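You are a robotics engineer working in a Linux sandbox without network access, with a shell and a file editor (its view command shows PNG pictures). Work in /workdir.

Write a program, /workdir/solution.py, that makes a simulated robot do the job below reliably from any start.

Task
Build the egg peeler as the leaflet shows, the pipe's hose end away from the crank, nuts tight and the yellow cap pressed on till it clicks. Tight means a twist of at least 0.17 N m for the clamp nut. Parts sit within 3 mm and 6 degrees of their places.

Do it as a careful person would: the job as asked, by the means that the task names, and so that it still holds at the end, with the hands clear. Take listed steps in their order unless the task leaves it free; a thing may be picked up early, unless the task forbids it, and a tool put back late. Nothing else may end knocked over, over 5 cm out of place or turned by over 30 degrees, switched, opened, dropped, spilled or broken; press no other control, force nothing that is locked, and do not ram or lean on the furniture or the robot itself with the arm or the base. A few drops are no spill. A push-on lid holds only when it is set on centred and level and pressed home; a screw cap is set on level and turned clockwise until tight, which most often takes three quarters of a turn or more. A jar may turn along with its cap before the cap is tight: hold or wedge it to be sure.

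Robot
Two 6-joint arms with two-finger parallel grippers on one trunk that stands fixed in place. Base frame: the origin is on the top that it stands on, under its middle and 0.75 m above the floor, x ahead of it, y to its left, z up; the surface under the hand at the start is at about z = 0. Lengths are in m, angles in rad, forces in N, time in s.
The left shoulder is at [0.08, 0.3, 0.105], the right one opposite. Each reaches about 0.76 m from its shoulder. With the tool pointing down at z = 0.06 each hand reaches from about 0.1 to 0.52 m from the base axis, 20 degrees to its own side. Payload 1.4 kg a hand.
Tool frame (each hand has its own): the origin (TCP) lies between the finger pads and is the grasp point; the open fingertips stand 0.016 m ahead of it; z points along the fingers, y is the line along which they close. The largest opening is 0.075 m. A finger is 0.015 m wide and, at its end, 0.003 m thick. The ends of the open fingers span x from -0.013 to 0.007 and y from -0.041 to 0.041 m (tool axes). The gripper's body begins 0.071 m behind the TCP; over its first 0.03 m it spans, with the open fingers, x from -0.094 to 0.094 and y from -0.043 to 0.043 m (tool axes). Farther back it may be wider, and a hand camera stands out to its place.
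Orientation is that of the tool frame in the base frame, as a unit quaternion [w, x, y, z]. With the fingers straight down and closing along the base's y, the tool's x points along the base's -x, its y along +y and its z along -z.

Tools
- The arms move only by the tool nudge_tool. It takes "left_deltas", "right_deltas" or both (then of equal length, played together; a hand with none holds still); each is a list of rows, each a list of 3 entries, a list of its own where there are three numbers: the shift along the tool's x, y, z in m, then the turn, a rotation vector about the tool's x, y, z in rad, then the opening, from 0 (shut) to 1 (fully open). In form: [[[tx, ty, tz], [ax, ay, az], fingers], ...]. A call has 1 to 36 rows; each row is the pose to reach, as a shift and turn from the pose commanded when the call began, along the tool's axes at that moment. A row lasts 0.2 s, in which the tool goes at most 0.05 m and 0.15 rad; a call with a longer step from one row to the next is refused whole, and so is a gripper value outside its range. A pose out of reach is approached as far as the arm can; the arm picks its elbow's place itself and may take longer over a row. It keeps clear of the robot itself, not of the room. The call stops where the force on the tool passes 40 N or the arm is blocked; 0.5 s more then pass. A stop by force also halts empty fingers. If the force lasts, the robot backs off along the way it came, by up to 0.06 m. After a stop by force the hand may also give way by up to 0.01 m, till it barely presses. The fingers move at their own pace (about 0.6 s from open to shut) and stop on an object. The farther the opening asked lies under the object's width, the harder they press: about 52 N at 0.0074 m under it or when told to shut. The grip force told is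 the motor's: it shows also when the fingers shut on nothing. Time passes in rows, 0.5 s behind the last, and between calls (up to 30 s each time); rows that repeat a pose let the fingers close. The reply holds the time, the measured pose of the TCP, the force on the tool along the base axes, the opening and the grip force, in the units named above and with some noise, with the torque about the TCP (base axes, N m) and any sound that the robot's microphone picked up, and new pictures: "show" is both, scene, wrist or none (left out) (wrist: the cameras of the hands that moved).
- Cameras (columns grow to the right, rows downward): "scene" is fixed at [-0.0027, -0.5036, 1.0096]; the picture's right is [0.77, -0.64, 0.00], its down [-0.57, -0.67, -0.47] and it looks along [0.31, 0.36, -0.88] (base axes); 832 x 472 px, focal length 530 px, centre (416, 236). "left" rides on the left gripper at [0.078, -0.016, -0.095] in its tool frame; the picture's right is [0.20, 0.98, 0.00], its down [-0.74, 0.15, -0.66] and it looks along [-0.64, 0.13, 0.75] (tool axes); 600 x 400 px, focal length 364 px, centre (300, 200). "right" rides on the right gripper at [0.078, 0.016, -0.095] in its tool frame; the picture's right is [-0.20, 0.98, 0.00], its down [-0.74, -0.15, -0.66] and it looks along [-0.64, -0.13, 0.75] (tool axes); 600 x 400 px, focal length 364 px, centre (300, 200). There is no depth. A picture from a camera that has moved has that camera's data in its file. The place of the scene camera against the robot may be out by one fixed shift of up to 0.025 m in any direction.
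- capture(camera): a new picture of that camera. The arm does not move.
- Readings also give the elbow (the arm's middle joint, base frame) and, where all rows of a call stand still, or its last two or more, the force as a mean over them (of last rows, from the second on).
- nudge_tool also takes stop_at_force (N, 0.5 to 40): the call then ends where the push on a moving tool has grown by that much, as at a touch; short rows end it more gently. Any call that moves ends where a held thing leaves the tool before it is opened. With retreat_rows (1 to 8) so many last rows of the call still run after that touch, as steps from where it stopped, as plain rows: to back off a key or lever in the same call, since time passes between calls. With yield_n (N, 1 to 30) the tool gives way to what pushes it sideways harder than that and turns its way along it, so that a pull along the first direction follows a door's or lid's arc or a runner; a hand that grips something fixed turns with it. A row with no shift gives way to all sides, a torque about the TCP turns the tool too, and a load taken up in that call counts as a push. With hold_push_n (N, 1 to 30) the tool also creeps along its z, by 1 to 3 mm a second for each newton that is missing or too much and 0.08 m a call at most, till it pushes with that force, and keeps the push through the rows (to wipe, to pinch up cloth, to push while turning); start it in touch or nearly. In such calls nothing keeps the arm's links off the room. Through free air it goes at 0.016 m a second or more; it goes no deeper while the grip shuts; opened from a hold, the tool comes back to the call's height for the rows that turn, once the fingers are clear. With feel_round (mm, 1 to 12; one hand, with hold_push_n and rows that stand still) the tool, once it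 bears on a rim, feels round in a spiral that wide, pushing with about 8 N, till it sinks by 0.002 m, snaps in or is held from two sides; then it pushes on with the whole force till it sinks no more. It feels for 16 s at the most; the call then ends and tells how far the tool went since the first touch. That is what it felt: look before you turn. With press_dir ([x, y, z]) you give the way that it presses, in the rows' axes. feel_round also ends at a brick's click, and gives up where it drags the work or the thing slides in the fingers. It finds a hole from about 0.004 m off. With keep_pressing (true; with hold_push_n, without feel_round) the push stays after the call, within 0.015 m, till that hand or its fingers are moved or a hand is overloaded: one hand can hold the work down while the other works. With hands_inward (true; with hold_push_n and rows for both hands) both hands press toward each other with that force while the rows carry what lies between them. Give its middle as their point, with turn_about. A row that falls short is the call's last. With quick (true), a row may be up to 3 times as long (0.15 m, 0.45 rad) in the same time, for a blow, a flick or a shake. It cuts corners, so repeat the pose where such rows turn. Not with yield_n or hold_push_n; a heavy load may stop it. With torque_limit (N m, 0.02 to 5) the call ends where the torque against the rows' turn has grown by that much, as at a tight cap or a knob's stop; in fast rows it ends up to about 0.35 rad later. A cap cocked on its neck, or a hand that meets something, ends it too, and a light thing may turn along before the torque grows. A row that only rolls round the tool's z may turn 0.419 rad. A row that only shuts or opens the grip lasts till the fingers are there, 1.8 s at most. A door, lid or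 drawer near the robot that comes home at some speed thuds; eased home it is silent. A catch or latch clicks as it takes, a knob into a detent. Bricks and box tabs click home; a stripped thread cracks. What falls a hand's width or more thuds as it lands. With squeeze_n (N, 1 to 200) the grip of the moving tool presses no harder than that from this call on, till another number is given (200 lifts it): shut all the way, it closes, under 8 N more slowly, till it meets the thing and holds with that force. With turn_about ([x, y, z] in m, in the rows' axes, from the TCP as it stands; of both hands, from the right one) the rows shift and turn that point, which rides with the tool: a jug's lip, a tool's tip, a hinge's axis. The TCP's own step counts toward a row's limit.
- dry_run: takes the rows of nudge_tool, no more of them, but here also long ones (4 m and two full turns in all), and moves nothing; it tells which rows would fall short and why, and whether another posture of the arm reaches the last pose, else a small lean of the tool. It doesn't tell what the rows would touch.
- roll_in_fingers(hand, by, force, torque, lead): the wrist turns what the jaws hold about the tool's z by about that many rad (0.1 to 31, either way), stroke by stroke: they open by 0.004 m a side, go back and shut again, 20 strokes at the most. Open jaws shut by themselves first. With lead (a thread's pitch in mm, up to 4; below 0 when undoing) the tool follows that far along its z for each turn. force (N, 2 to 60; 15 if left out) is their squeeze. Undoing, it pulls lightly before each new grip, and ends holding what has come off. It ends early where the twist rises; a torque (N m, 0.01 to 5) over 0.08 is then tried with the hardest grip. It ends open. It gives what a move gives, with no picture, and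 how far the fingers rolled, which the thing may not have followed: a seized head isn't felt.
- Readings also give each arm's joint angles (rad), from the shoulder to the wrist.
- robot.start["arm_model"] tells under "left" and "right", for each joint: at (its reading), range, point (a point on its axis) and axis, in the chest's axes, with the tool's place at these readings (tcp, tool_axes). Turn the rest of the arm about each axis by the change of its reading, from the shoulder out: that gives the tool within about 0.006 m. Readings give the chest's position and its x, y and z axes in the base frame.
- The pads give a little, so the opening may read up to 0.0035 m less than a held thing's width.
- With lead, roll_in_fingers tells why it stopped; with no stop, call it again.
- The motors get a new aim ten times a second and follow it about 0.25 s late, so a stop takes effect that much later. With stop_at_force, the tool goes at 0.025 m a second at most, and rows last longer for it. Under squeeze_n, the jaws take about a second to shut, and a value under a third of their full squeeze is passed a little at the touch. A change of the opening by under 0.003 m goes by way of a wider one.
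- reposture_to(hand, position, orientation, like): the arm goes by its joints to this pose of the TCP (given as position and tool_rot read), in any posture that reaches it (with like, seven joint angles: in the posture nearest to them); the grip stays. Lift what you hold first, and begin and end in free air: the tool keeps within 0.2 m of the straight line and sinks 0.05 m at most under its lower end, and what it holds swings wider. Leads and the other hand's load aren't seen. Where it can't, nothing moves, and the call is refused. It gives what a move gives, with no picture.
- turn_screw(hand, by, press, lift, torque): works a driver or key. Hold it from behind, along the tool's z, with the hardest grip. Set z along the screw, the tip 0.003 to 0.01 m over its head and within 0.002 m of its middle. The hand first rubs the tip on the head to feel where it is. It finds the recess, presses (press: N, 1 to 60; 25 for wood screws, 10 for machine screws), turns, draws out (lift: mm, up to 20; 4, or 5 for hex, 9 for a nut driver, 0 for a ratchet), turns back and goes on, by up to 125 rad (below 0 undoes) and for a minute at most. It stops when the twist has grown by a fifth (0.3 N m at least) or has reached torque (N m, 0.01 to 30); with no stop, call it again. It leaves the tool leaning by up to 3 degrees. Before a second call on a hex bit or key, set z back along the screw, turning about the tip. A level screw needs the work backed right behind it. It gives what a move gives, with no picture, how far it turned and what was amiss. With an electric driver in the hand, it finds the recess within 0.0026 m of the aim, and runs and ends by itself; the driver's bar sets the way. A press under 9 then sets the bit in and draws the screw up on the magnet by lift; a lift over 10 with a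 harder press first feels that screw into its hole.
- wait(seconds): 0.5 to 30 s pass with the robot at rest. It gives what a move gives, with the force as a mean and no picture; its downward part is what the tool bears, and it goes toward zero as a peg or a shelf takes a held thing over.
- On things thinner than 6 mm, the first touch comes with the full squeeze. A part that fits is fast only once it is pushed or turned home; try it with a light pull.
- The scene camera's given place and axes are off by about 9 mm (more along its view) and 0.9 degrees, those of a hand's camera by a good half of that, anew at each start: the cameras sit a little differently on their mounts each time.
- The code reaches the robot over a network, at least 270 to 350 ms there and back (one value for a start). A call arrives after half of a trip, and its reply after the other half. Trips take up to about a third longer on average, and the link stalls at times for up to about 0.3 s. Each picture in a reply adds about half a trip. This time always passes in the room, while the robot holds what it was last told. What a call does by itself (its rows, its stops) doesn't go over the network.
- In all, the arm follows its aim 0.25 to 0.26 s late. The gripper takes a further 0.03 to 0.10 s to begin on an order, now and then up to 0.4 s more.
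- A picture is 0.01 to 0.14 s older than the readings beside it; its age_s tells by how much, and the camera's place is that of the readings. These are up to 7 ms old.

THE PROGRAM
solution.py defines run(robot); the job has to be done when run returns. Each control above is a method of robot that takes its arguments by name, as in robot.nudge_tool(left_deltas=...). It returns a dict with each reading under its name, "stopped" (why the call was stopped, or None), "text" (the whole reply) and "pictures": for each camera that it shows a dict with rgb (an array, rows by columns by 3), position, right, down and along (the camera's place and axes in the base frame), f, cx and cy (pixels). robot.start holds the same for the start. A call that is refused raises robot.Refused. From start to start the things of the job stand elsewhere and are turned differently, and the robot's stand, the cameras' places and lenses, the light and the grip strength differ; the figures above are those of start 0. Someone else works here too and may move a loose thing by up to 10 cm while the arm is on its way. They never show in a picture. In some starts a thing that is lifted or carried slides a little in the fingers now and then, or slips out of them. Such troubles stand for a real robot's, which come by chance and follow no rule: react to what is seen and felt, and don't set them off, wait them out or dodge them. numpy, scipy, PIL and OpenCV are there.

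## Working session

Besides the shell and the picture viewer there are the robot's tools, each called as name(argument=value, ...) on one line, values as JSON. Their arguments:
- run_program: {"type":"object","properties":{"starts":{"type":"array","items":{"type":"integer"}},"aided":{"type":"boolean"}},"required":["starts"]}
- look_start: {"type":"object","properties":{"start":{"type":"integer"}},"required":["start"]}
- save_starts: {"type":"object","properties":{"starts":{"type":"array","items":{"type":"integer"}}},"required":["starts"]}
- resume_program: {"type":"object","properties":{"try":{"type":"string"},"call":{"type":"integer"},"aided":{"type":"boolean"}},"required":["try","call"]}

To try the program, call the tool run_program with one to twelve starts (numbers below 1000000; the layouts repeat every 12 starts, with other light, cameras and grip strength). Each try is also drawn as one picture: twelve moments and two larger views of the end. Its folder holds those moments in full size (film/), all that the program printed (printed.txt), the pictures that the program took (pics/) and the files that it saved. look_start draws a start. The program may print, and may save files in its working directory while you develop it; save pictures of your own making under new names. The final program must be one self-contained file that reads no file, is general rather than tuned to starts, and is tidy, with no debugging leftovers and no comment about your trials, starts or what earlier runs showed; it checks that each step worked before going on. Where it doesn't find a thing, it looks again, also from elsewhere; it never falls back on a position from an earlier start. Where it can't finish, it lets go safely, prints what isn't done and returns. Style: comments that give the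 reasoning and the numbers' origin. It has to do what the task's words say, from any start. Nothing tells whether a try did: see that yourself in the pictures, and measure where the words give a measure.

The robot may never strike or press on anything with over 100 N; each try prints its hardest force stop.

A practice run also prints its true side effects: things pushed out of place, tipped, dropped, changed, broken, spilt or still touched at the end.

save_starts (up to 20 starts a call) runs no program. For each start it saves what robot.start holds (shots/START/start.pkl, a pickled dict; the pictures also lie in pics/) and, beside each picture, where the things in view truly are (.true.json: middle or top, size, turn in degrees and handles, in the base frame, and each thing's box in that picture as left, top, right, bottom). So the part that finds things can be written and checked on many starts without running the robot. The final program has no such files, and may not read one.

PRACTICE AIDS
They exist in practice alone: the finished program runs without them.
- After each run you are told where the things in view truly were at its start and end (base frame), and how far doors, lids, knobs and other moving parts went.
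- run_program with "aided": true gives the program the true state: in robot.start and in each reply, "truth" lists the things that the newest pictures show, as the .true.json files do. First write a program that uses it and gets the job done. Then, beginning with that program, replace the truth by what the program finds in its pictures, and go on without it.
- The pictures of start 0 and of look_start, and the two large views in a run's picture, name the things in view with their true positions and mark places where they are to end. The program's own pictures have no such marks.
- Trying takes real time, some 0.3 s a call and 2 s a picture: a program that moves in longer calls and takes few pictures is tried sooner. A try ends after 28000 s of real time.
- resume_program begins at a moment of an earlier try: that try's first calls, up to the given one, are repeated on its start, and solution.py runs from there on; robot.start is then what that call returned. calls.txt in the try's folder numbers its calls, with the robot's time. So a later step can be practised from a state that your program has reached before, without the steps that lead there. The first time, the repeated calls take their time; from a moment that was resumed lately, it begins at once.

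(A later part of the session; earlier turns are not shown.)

```bash
cd /workdir; cat src/d_kin.py src/e_arm.py src/g_reach.py
```

```text
# ---------------------------------------------------------------- kinematics

# Link lengths and joint ranges as robot.start["arm_model"] gives them. The six joints are
# counted here as azimuth, shoulder, elbow, wrist pitch, wrist yaw and roll, with signs chosen
# so that both arms share one formula.
SIDE = {"left": 1, "right": -1}
BASE = {hand: np.array([0.06, 0.3 * side, 0.0]) for hand, side in SIDE.items()}
SHOULDER_OUT, SHOULDER_UP = 0.02, 0.1049
UPPER_ARM = 0.264
FOREARM, FOREARM_BEND = np.hypot(0.06, 0.245), -np.arctan2(0.06, 0.245)
WRIST_LINK = 0.074
WRIST_IN_TOOL = np.array([-0.044, 0.0, -0.1663])
JOINT_LOW = np.array([-2.58, -1.535, 0.035, -1.535, -1.535, -2.059])
JOINT_HIGH = np.array([2.58, 2.059, 3.054, 1.535, 1.535, 2.059])


def skeleton(hand, q):
    """Shoulder, elbow, wrist pitch joint and wrist centre for joint angles q (..., 6)."""
    slopes = np.cumsum(q[..., 1:4], axis=-1) + [0, FOREARM_BEND, 0]
    lengths = np.array([UPPER_ARM, FOREARM, WRIST_LINK])
    none = np.zeros_like(slopes[..., :1])
    out = SHOULDER_OUT + np.cumsum(np.concatenate([none, lengths * np.sin(slopes)], -1), -1)
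    up = SHOULDER_UP + np.cumsum(np.concatenate([none, lengths * np.cos(slopes)], -1), -1)
    return BASE[hand] + np.stack([out * np.cos(q[..., :1]), out * np.sin(q[..., :1]), up], -1)


def tool_pose(hand, q):
    T = (turns(2, q[..., 0]) @ turns(1, q[..., 1:4].sum(-1))
         @ turns(0, q[..., 4]) @ turns(2, q[..., 5]))
    T[..., :3, 3] = skeleton(hand, q)[..., 3, :] - T[..., :3, :3] @ WRIST_IN_TOOL
    return T


def bend_arm(azimuth, out, up, pitch, yaw, roll):
    """Joint angles that put the wrist centre so far out and up; NaN where it is too far."""
    out = out - SHOULDER_OUT - WRIST_LINK * np.sin(pitch)
    up = up - SHOULDER_UP - WRIST_LINK * np.cos(pitch)
    cosine = (out ** 2 + up ** 2 - UPPER_ARM ** 2 - FOREARM ** 2) / (2 * UPPER_ARM * FOREARM)
    bend = np.arccos(np.where(np.abs(cosine) < 1, cosine, np.nan))
    shoulder = np.arctan2(out, up) - np.arctan2(FOREARM * np.sin(bend),
                                                UPPER_ARM + FOREARM * np.cos(bend))
    elbow = bend - FOREARM_BEND
    return np.stack([azimuth, shoulder, elbow, pitch - shoulder - elbow, yaw, roll], -1)


def joint_angles(hand, T):
    wrist = T[..., :3, 3] + T[..., :3, :3] @ WRIST_IN_TOOL - BASE[hand]
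    azimuth = np.arctan2(wrist[..., 1], wrist[..., 0])
    R = turns(2, -azimuth) @ T
    return bend_arm(azimuth, np.hypot(wrist[..., 0], wrist[..., 1]), wrist[..., 2],
                    np.arctan2(R[..., 0, 2], R[..., 2, 2]) % (2 * np.pi),
                    -np.arcsin(np.clip(R[..., 1, 2], -1, 1)), np.arctan2(R[..., 1, 0], R[..., 1, 1]))


def joint_room(q):
    """How far the joint nearest to its limit is from it; below zero, out of reach."""
    return np.nan_to_num(np.minimum(q - JOINT_LOW, JOINT_HIGH - q).min(-1), nan=-1.0)


def camera_mount(hand):
    """The hand camera in the tool frame, as the robot's data sheet gives it."""
    s = -SIDE[hand]
    axes = [[-0.2030 * s, -0.7383, -0.6431], [0.9792, -0.1530 * s, -0.1335 * s], [0, -0.6569, 0.7540]]
    return pose(Rotation.from_matrix(axes).as_matrix(), (0.078, 0.016 * s, -0.095))


# ---------------------------------------------------------------- one arm and its calibration

def sag(hand, q):
    """How far the joints give under the arm's weight, unseen by the motors. The masses (kg) are
    estimates; the give (degrees per N m) was fitted to camera measurements along with them."""
    shoulder, elbow, pitch, wrist = np.moveaxis(skeleton(hand, q), -2, 0)
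    T = tool_pose(hand, q)
    gripper = T[..., :3, 3] + T[..., :3, :3] @ np.array([-0.04, 0, -0.11])
    masses = [((shoulder + elbow) / 2, 1.0), ((elbow + pitch) / 2, 1.0), (wrist, 0.6), (gripper, 0.9)]
    outward = turns(2, q[..., 0])[..., :3, 0]
    moments = [sum(mass * ((X - joint) * outward).sum(-1) for X, mass in masses[k:])
               for k, joint in enumerate((shoulder, elbow, pitch))]
    twist = np.cross(gripper - wrist, -0.9 * EZ)
    yaw_axis = (turns(2, q[..., 0]) @ turns(1, q[..., 1:4].sum(-1)))[..., :3, 0]
    moments += [(twist * yaw_axis).sum(-1), (twist * T[..., :3, 2]).sum(-1)]
    return np.stack([0 * moments[0], *moments], -1) * 9.8 * DEG * np.array([0, 0.08, 0.07, 0.24, 1.18, 2.7])


# What is calibrated for each arm, and how much it is expected to be off: the zeros of the six
# joints, the camera's mount (shift and turn), and the shift and tilt of the arm's foot.
ERROR_SPREAD = np.r_[np.array([0.5, 0.4, 0.4, 3, 2.2, 3]) * DEG, [0.5 * MM] * 3, [0.25 * DEG] * 3,
                     [2.5 * MM] * 3, [0.35 * DEG] * 2]
FOOT_TILT = np.array([0, -1.2 * DEG])  # the part of that tilt which every calibration finds


class Arm:
    """The state of one arm. `joints` and `aim` are in the motors' terms, which are some degrees
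    off; `true_tool` and `joints_for` translate between those and true poses."""

    def __init__(self, hand, start):
        self.hand = hand
        self.read(start)
        self.aim = self.reading
        self.first_joints = self.joints
        self.measured_mount = camera_mount(hand)
        self.set_errors(np.zeros(len(ERROR_SPREAD)))
        self.opening = 1.0
        self.load = None  # the thing in the fingers
        self.hold = None  # its pose in the tool frame
        self.width = 0.0  # the opening at which they closed on it
        self.taken_at = None  # and the tool's pose at that time
        self.setbacks = []  # tool poses at which something did not work

    def read(self, reply):
        w, x, y, z = reply[self.hand + "_tool_rot"]
        R = Rotation.from_quat([x, y, z, w]).as_matrix()
        picture = reply.get("pictures", {}).get(self.hand)
        if picture is not None:  # the camera's axes are told with one more digit than the tool's
            axes = np.transpose([picture["right"], picture["down"], picture["along"]])
            R = Rotation.from_matrix(axes).as_matrix() @ camera_mount(self.hand)[:3, :3].T
        self.reading = pose(R, reply[self.hand + "_position"])
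        self.joints = joint_angles(self.hand, self.reading)
        self.gap = reply[self.hand + "_finger_gap"]
        self.force = np.array(reply[self.hand + "_contact_force"])
        self.torque = np.array(reply[self.hand + "_wrist_torque"])

    def set_errors(self, errors):
        self.errors = errors
        errors = errors * ERROR_SPREAD
        self.zeros = errors[:6]
        self.mount = nudged(self.measured_mount, errors[6:12])
        self.foot = pose(rot(np.r_[FOOT_TILT + errors[15:], 0]))
        # The readings are true, within millimetres, for the TCP in its starting posture.
        off = tool_pose(self.hand, self.first_joints) - self.true_tool(self.first_joints)
        self.foot[:3, 3] = off[:3, 3] + errors[12:15]

    def true_tool(self, q):
        return self.foot @ tool_pose(self.hand, q + self.zeros + sag(self.hand, q))

    def joints_for(self, T):
        q = joint_angles(self.hand, inv(self.foot) @ T) - self.zeros
        return q - sag(self.hand, q)

    @property
    def tool(self):
        return self.true_tool(self.joints)

    def reluctance(self, tools):
        """A cost for poses within some 3 cm and 15 degrees of one that has failed, or under it."""
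        cost = np.zeros(len(tools))
        for T in self.setbacks:
            scale = np.array([[0.37, 0.37, 0.37, size] for size in (0.03, 0.03, 0.15)])
            apart = (((tools - T)[:, :3] / scale) ** 2).sum((1, 2))
            cost += 5 * np.exp(-apart)
        return cost

    @property
    def grips(self):
        """Whether shut fingers have anything between them; the thinnest part is 3.8 mm."""
        return self.gap > 1.2 * MM

    def held(self, view):
        """The load as something that hides part of a view."""
        return [(self.load.shape, view.tool @ self.hold)] if self.load else []

    def load_points(self):
        return None if self.load is None else apply(self.hold, self.load.shape.edges[::4, :3])


Sighting = namedtuple("Sighting", "arm joints seen weight")


def sighting(view, match):
    """The frame as one picture shows it."""
    # 0.4 mm and 0.12 degrees are what the model of the arm leaves unexplained.
    variance = np.linalg.inv(match.certainty + leeway(30, 30, 6, 10)) \
        + np.linalg.inv(leeway(0.4, 0.4, 0.12, 0.12))
    weight = np.linalg.cholesky(np.linalg.inv(variance)).T
    return Sighting(view.arm, view.joints, inv(view.pose) @ match.pose, weight)


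def calibrate(arms, sightings):
    """Find the arms' errors with which all sightings agree on where the frame stands, flat on the
    table, and return that place. Weights fall with the residual, so that a wrong sighting
    does little harm."""
    joints, seen, weights = (np.array([getattr(s, name) for s in sightings])
                             for name in ("joints", "seen", "weight"))
    n = len(ERROR_SPREAD) * len(arms)

    def frame_poses(x):
        found = np.zeros_like(seen)
        for arm, errors in zip(arms, np.split(x[:n], len(arms))):
            arm.set_errors(errors)
            own = np.array([s.arm is arm for s in sightings])
            found[own] = arm.true_tool(joints[own]) @ arm.mount @ seen[own]
        return found

    def residuals(x):
        found = frame_poses(x)
        off = np.c_[found[:, :3, 3] - [*x[n:n + 2] * MM, 0], rotvec(found[:, :3, :3] @ rot(-EZ * x[-1] * DEG))]
        return np.r_[(weights @ off[..., None]).ravel(), x[:n]]

    x = np.concatenate([arm.errors for arm in arms])
    first = frame_poses(x)[0]
    x = np.r_[x, first[:2, 3] / MM, heading(first[:, 0]) / DEG]
    for round_ in range(7):
        r = residuals(x)
        if round_ < 2:
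            J = np.transpose([(residuals(x + 0.01 * e) - r) / 0.01 for e in np.eye(len(x))])
        worst = np.linalg.norm(r[:-n].reshape(-1, 6), axis=1)
        w = np.r_[np.repeat(1 / (1 + (worst / 4) ** 2 * (round_ > 0)), 6), np.ones(n)]
        x = x - np.linalg.solve((J.T * w) @ J, (J.T * w) @ r)
    frame_poses(x)
    return shift(*x[-3:-1] * MM) @ turn(EZ, x[-1] * DEG)


# ---------------------------------------------------------------- room for the gripper

FULL_GAP = 0.075
PAD_MIDDLE = 2 * MM  # near their tips, the middle of the pads lies so far along the tool's -x


def points_along(corners, pairs, step):
    ends = np.array(corners, float)[np.array(pairs)]
    return np.vstack([np.linspace(a, b, int(np.linalg.norm(a - b) / step) + 2) for a, b in ends]) * MM


TIP_POINTS = points_along(FINGER_TIP, [(0, 1), (2, 3), (0, 4), (1, 5), (2, 6), (3, 7)], 3.5)
ROOT_POINTS = points_along(FINGER_ROOT + [(-12, 5.7, -12), (-38, 20, -70)],
                           [(0, 4), (1, 5), (2, 6), (3, 7), (8, 9)], 7)
# The body as the data sheet gives it, and the wrist behind it, both 8 mm small sideways.
BODY_POINTS = MM * np.array([*itertools.product(np.linspace(-86, 86, 10), (-35, -12, 12, 35), (-71,)),
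                             *itertools.product((-88, -44, 0, 44, 92), (-38, 38), (-100, -125)),
                             *itertools.product((-84, -4), (-40, 40), (-150, -195))])


def placed(tools, points):
    tools = np.float32(tools)
    return np.float32(points) @ np.swapaxes(tools[..., :3, :3], -1, -2) + tools[..., None, :3, 3]


def clearance(relief, tools, gap, widen, load=None):
    """How high the gripper and its load are over all that stands within `widen` mm of them.
    Where its points are sparser, the relief is widened further to close the gaps."""
    found = [relief.clearance(placed(tools, BODY_POINTS), widen + 10)]
    for side in BOTH:
        finger = tools.copy()
        finger[..., :3, 3] += tools[..., :3, 1] * side * np.asarray(gap)[..., None] / 2
        found += [relief.clearance(placed(finger, TIP_POINTS * [1, side, 1]), widen),
                  relief.clearance(placed(finger, ROOT_POINTS * [1, side, 1]), widen + 2)]
    if load is not None:
        found.append(relief.clearance(placed(tools, load), widen + 2))
    return np.min(found, axis=0)


def ease(q):
    """How far (rad) a posture is from the joints' ends and from a straight elbow."""
    return np.minimum(joint_room(q), np.nan_to_num(q[..., 2] + FOREARM_BEND) - 0.3)


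def crowding(hand, q):
    """How much nearer than is comfortable (m) the arm is to the mast, or the hand to its own
    column and upper arm. Below these distances the robot's dry runs begin to refuse poses."""
    shoulder, elbow, pitch, wrist = np.moveaxis(skeleton(hand, q), -2, 0)
    X = placed(tool_pose(hand, q), MM * np.array([(0, -38, 0), (0, 38, 0), (-70, -38, -60), (-70, 38, -60),
                                                  (-44, 0, -110), (80, -25, -90), (80, 25, -90)]))
    keep = MM * np.array([85, 85, 85, 85, 148, 80, 80])
    arm = [BASE[hand] + 0 * shoulder, shoulder, 0.7 * shoulder + 0.3 * elbow, 0.4 * shoulder + 0.6 * elbow]
    own = [(keep - np.linalg.norm(X - point[..., None, :], axis=-1)).max(-1) for point in arm]
    forearm = np.linalg.norm(np.linspace(elbow, pitch, 7)[..., :2], axis=-1).min(0)
    gripper = np.linalg.norm([wrist[..., :2], X[..., 4, :2]], axis=-1).min(0)
    return np.max([*own, 0.075 - forearm, 0.095 - gripper], axis=0)


# ---------------------------------------------------------------- grasps

# A pinch is a line through a part on which the pads can close: a point of it (mm), its
# direction, the part's width there, and a cost for being off centre or less firm.
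Pinch = namedtuple("Pinch", "centre axis width cost")


def pinches(axis, width, centres, cost=0.0):
    first = np.array(centres[0])
    return [Pinch(c, axis, width, cost + 0.025 * np.linalg.norm(c - first)) for c in centres]


PINCHES = {
    PAN: pinches(EY, 54, [(x, 0, 5) for x in (0, -14, 14, -28, 28)]),
    BLOCK: pinches(EX, 17.9, [(0, y, z) for y in (0, -6, 6) for z in (4, -4)])
    + pinches(EX, 17.9, [(0, y, 4) for y in (-27, 27)], 1.5),
    DRIVE: pinches(EY, 24, [(x, 0, 0) for x in (8, -6, 22, -20, 36)]),
    IDLER: pinches(EY, 24, [(x, 0, 0) for x in (4, -10, 18, -24, 32)]),
    CLAMP: pinches(EX, 7.7, [(0, 0, z) for z in (0, 8, 18)])
    + pinches(EY, 22.6, [(0, 0, z) for z in (4, 16, 26)], 2) + pinches(EZ, 8.3, [(0, 24, -16)], 3),
    NUT: pinches(EY, 22.8, [(0, 0, 0)]) + pinches(EZ, 14, [(0, 0, 0)], 2),
    GUARD: pinches(EY, 3.8, [(x, 0, 10) for x in (0, -14, 14, -28, 28)])
    + pinches(EZ, 41.6, [(x, 0, 0) for x in (0, 20, 40)], 1),
    SPACER: pinches(EY, 22, [(0, 0, z) for z in (3, 0, 7)]),
    WHEEL: pinches(EY, 23.8, [(0, 0, 5)]) + pinches(EZ, 8, [(-30, 0, -6)], 3),
    CAP: pinches(EY, 19.8, [(0, 0, -1)]),
    PIPE: pinches(EY, 12, [(x, 0, 0) for x in (-12, 2, -26, 16, -40)]),
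}


class Grasps:
    """All ways to hold a kind of part: tool poses in its frame, as [grasp, symmetry]. The same
    grasp may be taken under one symmetry and given up under another."""

    TILTS = np.arange(0, 360, 10) * DEG

    def __init__(self, kind):
        tools, self.width, self.cost = [], [], []
        for pinch in PINCHES[kind]:
            for spin, side in itertools.product(self._spins(kind), BOTH):
                y = side * pinch.axis
                x = across(y)[0]
                fan = spin @ pose(np.c_[x, y, np.cross(x, y)], np.array(pinch.centre) * MM) @ turns(1, self.TILTS)
                for back in (4, 8, 11):  # the fingertips reach 16 mm less that past the pinch
                    tools += list(fan @ shift(PAD_MIDDLE, 0, -back * MM))
                    self.width += [pinch.width * MM] * len(fan)
                    self.cost += [pinch.cost + {4: 0, 8: 0.25, 11: 0.8}[back]] * len(fan)
        tools, self.width, self.cost = np.array(tools), np.array(self.width), np.array(self.cost)
        keep = [self._fits(kind, T, width) for T, width in zip(tools, self.width)]
        self.width, self.cost = self.width[keep], self.cost[keep]
        angles = np.arange(0, 360, 15) * DEG
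        spins = [np.eye(4)] if kind.spin is None else turns(int(kind.spin.argmax()), angles)
        self.symmetries = np.array([spin @ twin for twin in kind.twins for spin in spins])
        self.tools = self.symmetries @ tools[keep][:, None]

    @staticmethod
    def _spins(kind):
        """The wheel's hub is round, but its handle makes each way of closing on it another grasp."""
        return turns(2, np.arange(0, 180, 15) * DEG) if kind is WHEEL else [np.eye(4)]

    @staticmethod
    def _fits(kind, T, width):
        finger = np.vstack([TIP_POINTS, ROOT_POINTS])[::2] + [0, width / 2 + 4.5 * MM, 0]
        points = np.vstack([finger, finger * [1, -1, 1], BODY_POINTS[:40]])
        return kind.shape.depth(apply(T, points)).max() < -1.2 * MM


GRASPS = {kind: Grasps(kind) for kind in PARTS}


def grasp_costs(arm, T, tools, gaps, relief, rise):
    """What it costs this arm to have its tool at T @ tools [grasp, symmetry], opened by gaps
    [grasp]; infinite where the hand has no room, or can't also be `rise` higher."""
    cost = np.full(tools.shape[:2], np.inf)
    up = T[2, :3] @ tools[..., :3, :3]
    index = np.argwhere((up[..., 2] < -0.55) & (np.abs(up[..., 1]) < 0.55))
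    tools = T @ tools[tuple(index.T)]
    room = ease(arm.joints_for(shift(z=rise) @ tools))
    index, tools, room = (a[room > 0.04] for a in (index, tools, room))
    q, gap = arm.joints_for(tools), gaps[index[:, 0]]
    room = np.minimum(room, ease(q))
    fits = (room > 0.04) & (clearance(relief, tools, gap, 0) > 1.2 * MM)
    index, tools, room, q, gap = (a[fits] for a in (index, tools, room, q, gap))
    tight = sum(clearance(relief, tools, gap, widen) < above * MM for widen, above in ((2, 2), (5, 3.5)))
    cost[tuple(index.T)] = (0.7 * tight + 10 * np.maximum(0.2 - room, 0) + 2 * (1 + tools[:, 2, 2])
                            + 6 * tools[:, 2, 1] ** 2 + 150 * np.maximum(crowding(arm.hand, q) + 0.005, 0)
                            + arm.reluctance(tools))
    return cost
```

```bash
cd /workdir; cat src/h_motion.py src/j_hands.py
```

```text
# ---------------------------------------------------------------- moving the arms

class Trouble(Exception):
    """A step did not work out; the job looks again and decides what to do about it."""


class Missing(Trouble):
    """A thing is not where it was thought to be."""

    def __init__(self, thing):
        super().__init__(f"the {thing.kind.name} is not where it was")
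        self.thing = thing


class Awkward(Trouble):
    """No grasp has been found that gets a thing to its seat."""

    def __init__(self, thing):
        super().__init__(f"no hand can take the {thing.kind.name}")
        self.thing = thing


ROW_SHIFT, ROW_TURN, MOST_ROWS = 0.047, 0.142, 36  # just inside the limits of nudge_tool
LIFTED = np.array([0, -0.25, 1.55, 1.35, 0, 0])  # a posture with the hand high over everything


def strides(tools):
    """The lengths of the steps along a path of poses, in rows at full speed."""
    moved = np.linalg.norm(np.diff(tools[..., :3, 3], axis=-2), axis=-1)
    cosine = ((tools[..., 1:, :3, :3] * tools[..., :-1, :3, :3]).sum((-1, -2)) - 1) / 2
    return np.maximum(moved / ROW_SHIFT, np.arccos(np.clip(cosine, -1, 1)) / ROW_TURN)


def through(postures, n):
    """A path with n steps from each posture (along the second last axis) to the next."""
    legs = np.linspace(postures[..., :-1, :], postures[..., 1:, :], n, endpoint=False, axis=-2)
    return np.concatenate([legs.reshape(*postures.shape[:-2], -1, 6), postures[..., -1:, :]], axis=-2)


def straight(A, B, n=12):
    step = gap_between(B, A)
    return np.array([nudged(A, s * step) for s in np.linspace(0, 1, n + 1)])


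def paced(hand, path, pace, rows=None):
    """Rows along a path of postures that start and end gently and peak at `pace` of full speed."""
    along = np.r_[0, np.cumsum(strides(tool_pose(hand, path)) + 1e-9)]
    rows = rows or int(1.45 * along[-1] / pace) + 2
    speed = np.r_[np.sin(np.pi * (np.arange(rows) + 0.5) / rows) ** 0.75, 0]  # a last row to come to rest
    at = along[-1] * np.cumsum(speed) / speed.sum()
    return tool_pose(hand, np.transpose([np.interp(at, along, angles) for angles in path.T]))


def ways_up(q):
    """Postures over q, from q itself to ones that clear everything. An arm that points far
    inward may also have to swing forward, as drawing it back brings the hand to the mast."""
    high = LIFTED + q * [1, 0, 0, 0, 0, 1]
    ways = [(0, 0, 0), (0, 0.1, 0), (0, 0.22, 0), (0, 0.4, 0), (0.2, 0.08, 0), (0.5, 0.1, 0), (1, 0, 0)]
    ways += [(0, 0.15, 0.15), (0, 0.25, 0.4), (0, 0.45, 0.3)] * bool(abs(q[0]) > 1)
    return np.array([q + share * (high - q) - [ahead * np.sign(q[0]), back, 0, 0, 0, 0] for share, back, ahead in ways])


def deltas(rows):
    """The arguments that tell the robot to take each arm through its poses."""
    return {arm.hand + "_deltas": [[T[:3, 3].tolist(), rotvec(T[:3, :3]).tolist(), arm.opening]
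                                   for T in inv(arm.aim) @ poses] for arm, poses in rows.items()}


class Rig:
    """The robot's controls. Poses handed to it are true poses; see Arm."""

    def __init__(self, robot):
        self.robot = robot
        self.arms = [Arm(hand, robot.start) for hand in HANDS]
        self.stopped = ""  # why the last move was cut short
        self.heard = ""  # the sounds since this was last emptied

    def nudge(self, **arguments):
        try:
            reply = self.robot.nudge_tool(**arguments)
        except self.robot.Refused as refusal:
            raise Trouble(f"a move was refused: {refusal}") from None
        for arm in self.arms:
            arm.read(reply)
        self.pictures = reply.get("pictures")
        self.heard += reply.get("heard") or ""
        return reply

    def play(self, rows, show="none", **options):
        """Run rows, given per arm as poses in the motors' terms; tell whether all went through."""
        length = max(len(poses) for poses in rows.values())
        for first in range(0, length, MOST_ROWS):
            part = {arm: poses[np.minimum(np.arange(first, min(first + MOST_ROWS, length)), len(poses) - 1)]
                    for arm, poses in rows.items()}
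            reply = self.nudge(show=show, **deltas(part), **options)
            short = [arm for arm in rows if any(key.startswith(arm.hand + " hand out of reach") for key in reply)]
            self.stopped = reply["stopped"] or "out of reach" * bool(short)
            for arm, poses in part.items():
                # After a stop or a shortfall the robot aims at where it is.
                arm.aim = arm.reading if reply["stopped"] or arm in short else poses[-1]
            if self.stopped:
                return False
        return True

    def can_reach(self, arm, q):
        """Whether the robot would let the arm go on to this posture; it has limits of its own."""
        path = tool_pose(arm.hand, np.linspace(joint_angles(arm.hand, arm.aim), q, 7)[1:])
        return "fall short" not in self.robot.dry_run(**deltas({arm: path}))["text"]

    def led(self, arm, tools):
        """Postures for a path that begins at the tool. The aim keeps its lead over the tool,
        which is what bears the load and overcomes the joints' friction."""
        path = arm.joints_for(tools)
        if joint_room(path[1:]).min() < -0.02:
            arm.setbacks.append(tools[-1])
            raise Trouble("a pose is out of reach")
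        return path + joint_angles(arm.hand, arm.aim) - path[0]

    def glide(self, arm, T, pace=0.3, **options):
        return self.play({arm: paced(arm.hand, self.led(arm, straight(arm.tool, T)), pace)}, **options)

    def relax(self, arm):
        """Bring the aim back to the hand, so that it presses on nothing."""
        self.play({arm: paced(arm.hand, np.array([joint_angles(arm.hand, arm.aim), arm.joints]), 0.3)})

    def settle(self, arm, T, within):
        """Reach T closely: the joints' friction leaves each move a little short."""
        for _ in range(4):
            off = gap_between(T, arm.tool)
            if np.linalg.norm(off[:3]) < within and np.linalg.norm(off[3:]) < 12 * within:
                return
            if not self.glide(arm, T) or np.linalg.norm(arm.force) > 12:
                break
        if np.linalg.norm(gap_between(T, arm.tool)[:3]) > 3 * MM:
            arm.setbacks.append(T)
            raise Trouble("the hand does not get where it should")

    def route(self, arm, goal, relief):
        """The cheapest of some ways through the air, by its length and by how close it passes."""
        start = joint_angles(arm.hand, arm.aim)
        paths = through(np.array([[start, a, b, goal] for a in ways_up(start) for b in ways_up(goal)]), 12)
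        paths = paths[joint_room(paths[:, 2:-2]).min(1) > min(0.01, joint_room(start), joint_room(goal)) - 1e-6]
        tools = arm.true_tool(paths)
        steps = strides(tools)
        load = arm.load_points()
        near, wide = (clearance(relief, tools, arm.gap, widen, load) for widen in (1, 9))
        allowed = np.minimum(near[:, [0, -1]].min(1, keepdims=True), 0) - 1.5 * MM
        low = np.minimum(wide, tools[..., 2, 3] - 0.06)  # small things may lie where none is known
        risk = np.clip(0.025 - low, 0, 0.04) + 2 * np.maximum(crowding(arm.hand, paths), 0)
        cost = (steps * (1 + 150 * (risk[:, 1:] + risk[:, :-1]))).sum(1) + 1e4 * (near < allowed).any(1)
        if cost.min() >= 1e4:
            arm.setbacks.append(arm.true_tool(goal))
            raise Trouble("there is no clear way")
        return paths[cost.argmin()]

    def travel(self, goals):
        """Move arms through the air; each has a goal posture and a relief to keep clear of."""
        rows = {arm: paced(arm.hand, self.route(arm, *goal), 0.75 if arm.load else 0.95)
                for arm, goal in goals.items()}
        if not self.play(rows):
            for arm, (q, _) in goals.items():
                arm.setbacks.append(arm.true_tool(q))
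            raise Trouble("a move was cut short: " + self.stopped)

    def grip(self, arm, gap):
        arm.opening = float(np.clip(gap / FULL_GAP, 0, 1))
        self.play({arm: arm.aim[None]})

    def looks(self, arms):
        self.play({arm: arm.aim[None] for arm in arms}, show="wrist")
        return [View(self.pictures[arm.hand], arm, arm.joints, arm.gap) for arm in arms]

    def look(self, arm):
        return self.looks([arm])[0]


# ---------------------------------------------------------------- the leaflet

class Step:
    """A kind of part goes on a seat (mm, in the frame). It first meets what guides it `entry` mm
    higher, and is let go at `release`; by its own weight it comes to lie at `rest`."""

    def __init__(self, kind, place, entry, release=0, rest=0):
        self.kind, self.seat = kind, shift(*np.array(place) * MM)
        self.entry, self.release, self.rest = entry * MM, release * MM, rest * MM


MIDDLE = sum(PIERS) / 2
STAGES = [[Step(PAN, (MIDDLE, 0, 30), 66)],
          [Step(BLOCK, (x, 0, 63), 50) for x in PIERS],
          [Step(DRIVE, (MIDDLE, -ROLLER_Y, 62.5), 18)],
          [Step(IDLER, (MIDDLE, ROLLER_Y, 62.5), 18, 11)],  # no finger fits between the rollers
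          [Step(CLAMP, (x, 0, 96), 24) for x in PIERS],
          [Step(NUT, (x, y * STUD_Y, 93), 14, 6, 6) for x in PIERS for y in BOTH],  # it rests on the thread
          [Step(GUARD, (MIDDLE, y * GUARD_Y, 81.3), 22) for y in BOTH],
          [Step(SPACER, (*SPINDLE_XY, 61), 58)],
          [Step(WHEEL, (*SPINDLE_XY, 84), 32)],
          [Step(CAP, (*SPINDLE_XY, 104), 10, 2.3, 2.3)],  # it rests on its catch
          [Step(PIPE, (MIDDLE, 0, 132), 14)]]


# ---------------------------------------------------------------- taking parts and putting them down

# The fingers come square to a part with 4.5 mm to spare on each side; at a cost, with less.
# Where they can't get square to it they come at a slant, and tip it into line as they close.
Approach = namedtuple("Approach", "slant spare cost")
APPROACHES = [Approach(shift(z=8 * MM) @ turn(EX, angle * DEG) @ shift(z=-8 * MM), spare * MM, cost) for angle, spare, cost
              in ((0, 9, 0), (0, 4.5, 2), (-14, 15, 2.5), (14, 15, 2.5), (-26, 20, 4), (26, 20, 4))]

# One carry of a part: `grasp` is the tool's pose in the part's frame, and `stop` the place on
# the table where it is to be put down for another grasp, or None if it goes to its seat.
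Carry = namedtuple("Carry", "cost arm grasp approach width stop")
REGRASP_COST = 3.5


def leaning_poses(kind, T):
    """Poses in which a part leans by 24 degrees on its lower edge, and falls back to T when let
    go (the spacer, the tallest, tips over at 40). So a part that lies on its side can be stood
    up without tilting the hand by 45 degrees, at which its body would meet the table."""
    found = []
    for angle in np.arange(0, 360, 45) * DEG:
        U = nudged(T, np.r_[0, 0, 0, 24 * DEG * np.cos(angle), 24 * DEG * np.sin(angle), 0])
        found.append(shift(z=apply(T, kind.shape.corners)[:, 2].min() - apply(U, kind.shape.corners)[:, 2].min()) @ U)
    return found


class Hands(Lookout):

    def taking_costs(self, kind, T, reliefs, approach=APPROACHES[0]):
        """[arm, grasp, symmetry], for a part that lies at T."""
        tools, gaps = GRASPS[kind].tools @ approach.slant, GRASPS[kind].width + approach.spare
        return approach.cost + np.array([grasp_costs(arm, T, tools, gaps, relief, 0.012)
                                         for arm, relief in zip(self.arms, reliefs)])

    def seating_costs(self, arm, step, tools, widths, relief):
        goal = self.scene.frame.pose @ shift(z=step.release) @ step.seat
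        return 1.5 * grasp_costs(arm, goal, tools, widths + 4 * MM, relief, step.entry - step.release + 6 * MM)

    def stops(self, kind, relief, rest):
        """Poses, well spread, in which a part can rest free on the table or on a tray."""
        poses = headings_of(kind, rest, 0.2 * kind.radius)
        reach = np.array([np.linalg.norm(CELLS - BASE[hand], axis=1) for hand in HANDS])
        cramped = np.maximum(0.22 - reach.min(0), 0) + np.maximum(0.19 - np.linalg.norm(CELLS, axis=1), 0)
        cells = CELLS[np.argsort(np.abs(reach.max(0) - 0.37) + 2 * cramped)]
        found = []
        for T in poses:
            X = cells[:, None] + apply(T, thinned(kind.shape.edges, 120)[:, :3])
            ground = relief.under(X).min(1)
            free = (relief.under(X, 14).max(1) < ground + 0.5 * MM) & (ground < 9 * MM)
            for _ in range(max(4, 16 // len(poses))):
                if free.any():
                    k = free.argmax()
                    found.append(shift(*cells[k, :2], ground[k]) @ T)
                    free &= np.linalg.norm(cells - cells[k], axis=1) > 0.07
        return found

    def detours(self, thing):
        """Stops for a thing, and for each the number of the one in whose pose it comes to rest."""
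        kind, relief = thing.kind, self.relief(None, [thing])
        stops = self.stops(kind, relief, kind.rests[0])
        ends = list(range(len(stops)))
        if thing.pose[2, 2] < 0.5:
            for end in ends[:3]:
                leaning = leaning_poses(kind, stops[end])
                stops, ends = stops + leaning, ends + [end] * len(leaning)
            stops += self.stops(kind, relief, kind.rest_like(thing.pose))[::2]
            ends += range(len(ends), len(stops))
        return stops, ends

    def plan(self, thing, step, detours=True):
        """The first carry of the cheapest way to get a thing to its seat. Where no grasp suits
        both ends, that way leads over one or two stops on the table."""
        grasps, reliefs = GRASPS[thing.kind], [self.relief(arm, [thing]) for arm in self.arms]
        onward = np.array([self.seating_costs(arm, step, grasps.tools, grasps.width, relief).min(1)
                           for arm, relief in zip(self.arms, reliefs)])
        take = self.taking_costs(thing.kind, thing.pose, reliefs)[None]
        if (take[0].min(2) + onward).min() > onward.min() + 3:
            take = np.array([self.taking_costs(thing.kind, thing.pose, reliefs, way) for way in APPROACHES])
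        first = take.min((0, 3)) + grasps.cost
        stops, via = [], np.zeros(onward.shape, int)
        if detours and (first + onward).min() > first.min() + REGRASP_COST + (grasps.cost + onward).min() + 1:
            stops, ends = self.detours(thing)
            there = np.array([self.taking_costs(thing.kind, T, reliefs).min(2) for T in stops])
            for _ in range(2 * bool(stops)):
                from_stop = REGRASP_COST + (there[ends] + grasps.cost + onward).min((1, 2))
                ways = np.concatenate([onward[None], there + from_stop[:, None, None]])
                via, onward = np.where(ways.argmin(0) > 0, ways.argmin(0), via), ways.min(0)
        a, k = np.unravel_index((first + onward).argmin(), first.shape)
        way, symmetry = np.unravel_index(take[:, a, k].argmin(), take[:, a, k].shape)
        return Carry(first[a, k] + onward[a, k], self.arms[a], grasps.tools[k, symmetry] @ APPROACHES[way].slant,
                     APPROACHES[way], grasps.width[k], [None, *stops][via[a, k]])

    def over(self, arm, T, height):
        """The posture that has the tool so much over T. What the wrist can't keep upright of
        that height is made by leaning the whole arm back."""
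        for share in (1, 0.75, 0.5, 0.25, 0):
            q = arm.joints_for(shift(z=share * height) @ T)
            if ease(q) > 0.03:
                break
        return q - [0, (1 - share) * height / np.linalg.norm((T[:3, 3] - BASE[arm.hand])[:2]), 0, 0, 0, 0]

    def rise(self, arm, height):
        path = through(np.array([arm.joints, self.over(arm, arm.tool, height / 2), self.over(arm, arm.tool, height)]), 4)
        return self.play({arm: paced(arm.hand, path, 0.3)})

    def descend(self, arm, T):
        self.settle(arm, arm.true_tool(self.over(arm, T, 0.02)), 1.0 * MM)
        self.glide(arm, T)
        self.settle(arm, T, 1.2 * MM)

    def refit(self, view, thing, reach):
        hiders = self.scene.hiders(view, thing.pose, thing.kind.radius, [thing] + self.scene.of(TRAY))
        matches = [rate(view, thing.kind, T, hiders, (6, 4, 2.5, 1.5, 0.8), leeway(6, 2, 4, 8))
                   for T in (thing.pose, slid(view, thing.shape, thing.pose, reach, hiders))]
        return max(matches, key=lambda match: match.score)

    def inspect(self, thing, arm, reach):
        """Bring a thing's pose up to date from where the hand is."""
        match = self.refit(self.look(arm), thing, reach)
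        note(" see", thing.kind.name, arm.hand, match.score, match.share, gap_between(match.pose, thing.pose) * U)
        if match.score < 0.33:
            raise Missing(thing)
        thing.pose = match.pose

    def approach(self, thing, step):
        """Hover over a thing, and settle on a carry that the robot can make."""
        arm = None
        for _ in range(14):
            carry = self.plan(thing, step)
            if not np.isfinite(carry.cost):
                break
            T = thing.pose @ carry.grasp
            if carry.arm is not arm:
                arm = carry.arm
                arm.opening = 1.0
                self.go(arm, self.over(arm, T, 0.075))
                self.inspect(thing, arm, 0.015)
            elif crowding(arm.hand, arm.joints_for(T)) < -0.03 or self.can_reach(arm, arm.joints_for(T)):
                return carry
            else:
                arm.setbacks.append(T)
        raise Awkward(thing)

    def pick(self, thing, step):
        carry = self.approach(thing, step)
        arm = carry.arm
        note("PICK", thing.kind.name, arm.hand, carry.cost, thing.place / MM, carry.grasp[:3, 3] / MM, (thing.pose @ carry.grasp)[:3, 2] * 10, carry.stop is not None and carry.stop[:3, 3] / MM)
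        self.go(arm, self.over(arm, thing.pose @ carry.grasp, 0.03))
        before = thing.pose
        self.inspect(thing, arm, 0.004)
        thing.pose = thing.kind.nearest(thing.pose, before)
        T = thing.pose @ carry.grasp
        arm.opening = min((carry.width + carry.approach.spare) / FULL_GAP, 1)
        self.descend(arm, T)
        self.grip(arm, 0)
        note(" gap", arm.gap / MM, carry.width / MM, "off", gap_between(arm.tool, T) * U)
        if not (arm.grips and -2 * MM < carry.width - arm.gap < 4 * MM):  # the pads give by up to 3.5 mm
            arm.setbacks.append(T)
            self.let_go(arm)
            raise Trouble(f"the fingers missed the {thing.kind.name}")
        arm.load, arm.width, arm.taken_at, thing.held = thing, arm.gap, arm.tool, True
        arm.hold = inv(arm.tool) @ T @ carry.approach.slant @ inv(carry.grasp)
        self.lift_clear(arm)
        return carry

    def lift_clear(self, arm):
        """Go straight up till the hand and its load are off all pegs, studs and slots."""
        sunk = -clearance(self.relief(), arm.tool[None], arm.gap, 2, arm.load_points())[0]
        self.rise(arm, np.clip(sunk + 0.012, 0.028, 0.09))

    def let_go(self, arm):
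        """Open a little and go up."""
        self.relax(arm)
        self.grip(arm, arm.gap + 0.006)
        if arm.load:
            arm.load.pose, arm.load.held, arm.load = arm.tool @ arm.hold, False, None
        self.rise(arm, 0.04)

    def fit_load(self, view):
        """Find the held part in the picture. The pads centre it and set it square to them, but
        it may have slid down between them, and pivoted about the line on which they close."""
        arm = view.arm
        if not arm.grips:
            raise Trouble(f"the {arm.load.kind.name} has slipped out")
        axes = np.kron(np.eye(2), view.tool[:3, :3])
        prior = axes @ np.diag(1 / np.r_[np.array([3, 0.4, 2]) * MM, np.array([1.5, 4, 1.5]) * DEG] ** 2) @ axes.T
        hiders = self.scene.hiders(view, view.tool @ arm.hold, arm.load.kind.radius, self.scene.of(TRAY))
        down = -view.tool[2, :3] * [1, 0, 1]
        best = None
        for drop, pivot in itertools.product(np.arange(0, 31, 5) * MM, np.array([0, -8, 8, -18, 18]) * DEG):
            T = view.tool @ turn(EY, pivot) @ shift(*drop * down) @ arm.hold
            match = fit(view, arm.load.shape, T, prior, (9, 6, 4, 2.5, 1.5, 0.8), hiders)
            if best is None or match.score * ramp(match.share, 0.05, 0.2) > best.score + 0.05:
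                best = match
            if best.score > 0.55:
                break
        hold = arm.load.kind.nearest(inv(view.tool) @ best.pose, arm.hold)
        note("  load", best.score, best.share, gap_between(hold, arm.hold) * U)
        if best.score > 0.3:
            arm.hold = hold

    def set_down(self, arm, stop):
        """Stand the load on the table: at that stop, or else where it suits the way it is held."""
        thing, relief = arm.load, self.relief(arm)
        for height in (0.05, 0.014):
            T = self.cheapest(arm, [stop], relief)
            if T is None:
                T = self.cheapest(arm, self.detours(thing)[0], relief)
            if T is None:
                return self.put_back(arm)
            stop = T @ arm.hold
            self.go(arm, self.over(arm, T, height))
            self.fit_load(self.look(arm))
        T = thing.kind.nearest(stop, arm.tool @ arm.hold) @ inv(arm.hold)
        self.settle(arm, shift(z=8 * MM) @ T, 1.0 * MM)
        self.glide(arm, shift(z=-2.5 * MM) @ T, 0.15, stop_at_force=8)
        note("SET", thing.kind.name, stop[:3, 3] / MM, gap_between(arm.tool, T) * U, self.stopped[:60])
        self.let_go(arm)
        thing.pose = self.scene.at_rest(thing.kind, stop)

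    def put_back(self, arm):
        """Lower a load that sits askew in the fingers where it came from, till it touches."""
        note("PUT BACK")
        self.go(arm, self.over(arm, arm.taken_at, 0.06))
        self.glide(arm, arm.taken_at, 0.15, stop_at_force=6)
        self.let_go(arm)

    def cheapest(self, arm, places, relief):
        """The best tool pose that has the load at one of the places, if there is any."""
        tools = (GRASPS[arm.load.kind].symmetries @ inv(arm.hold))[None]
        options = [(cost, T @ tool) for T in places for cost, tool in
                   zip(grasp_costs(arm, T, tools, np.array([arm.width + 6 * MM]), relief, 0.015)[0], tools[0])]
        cost, T = min(options, key=lambda option: option[0], default=(np.inf, None))
        return T if np.isfinite(cost) else None
```

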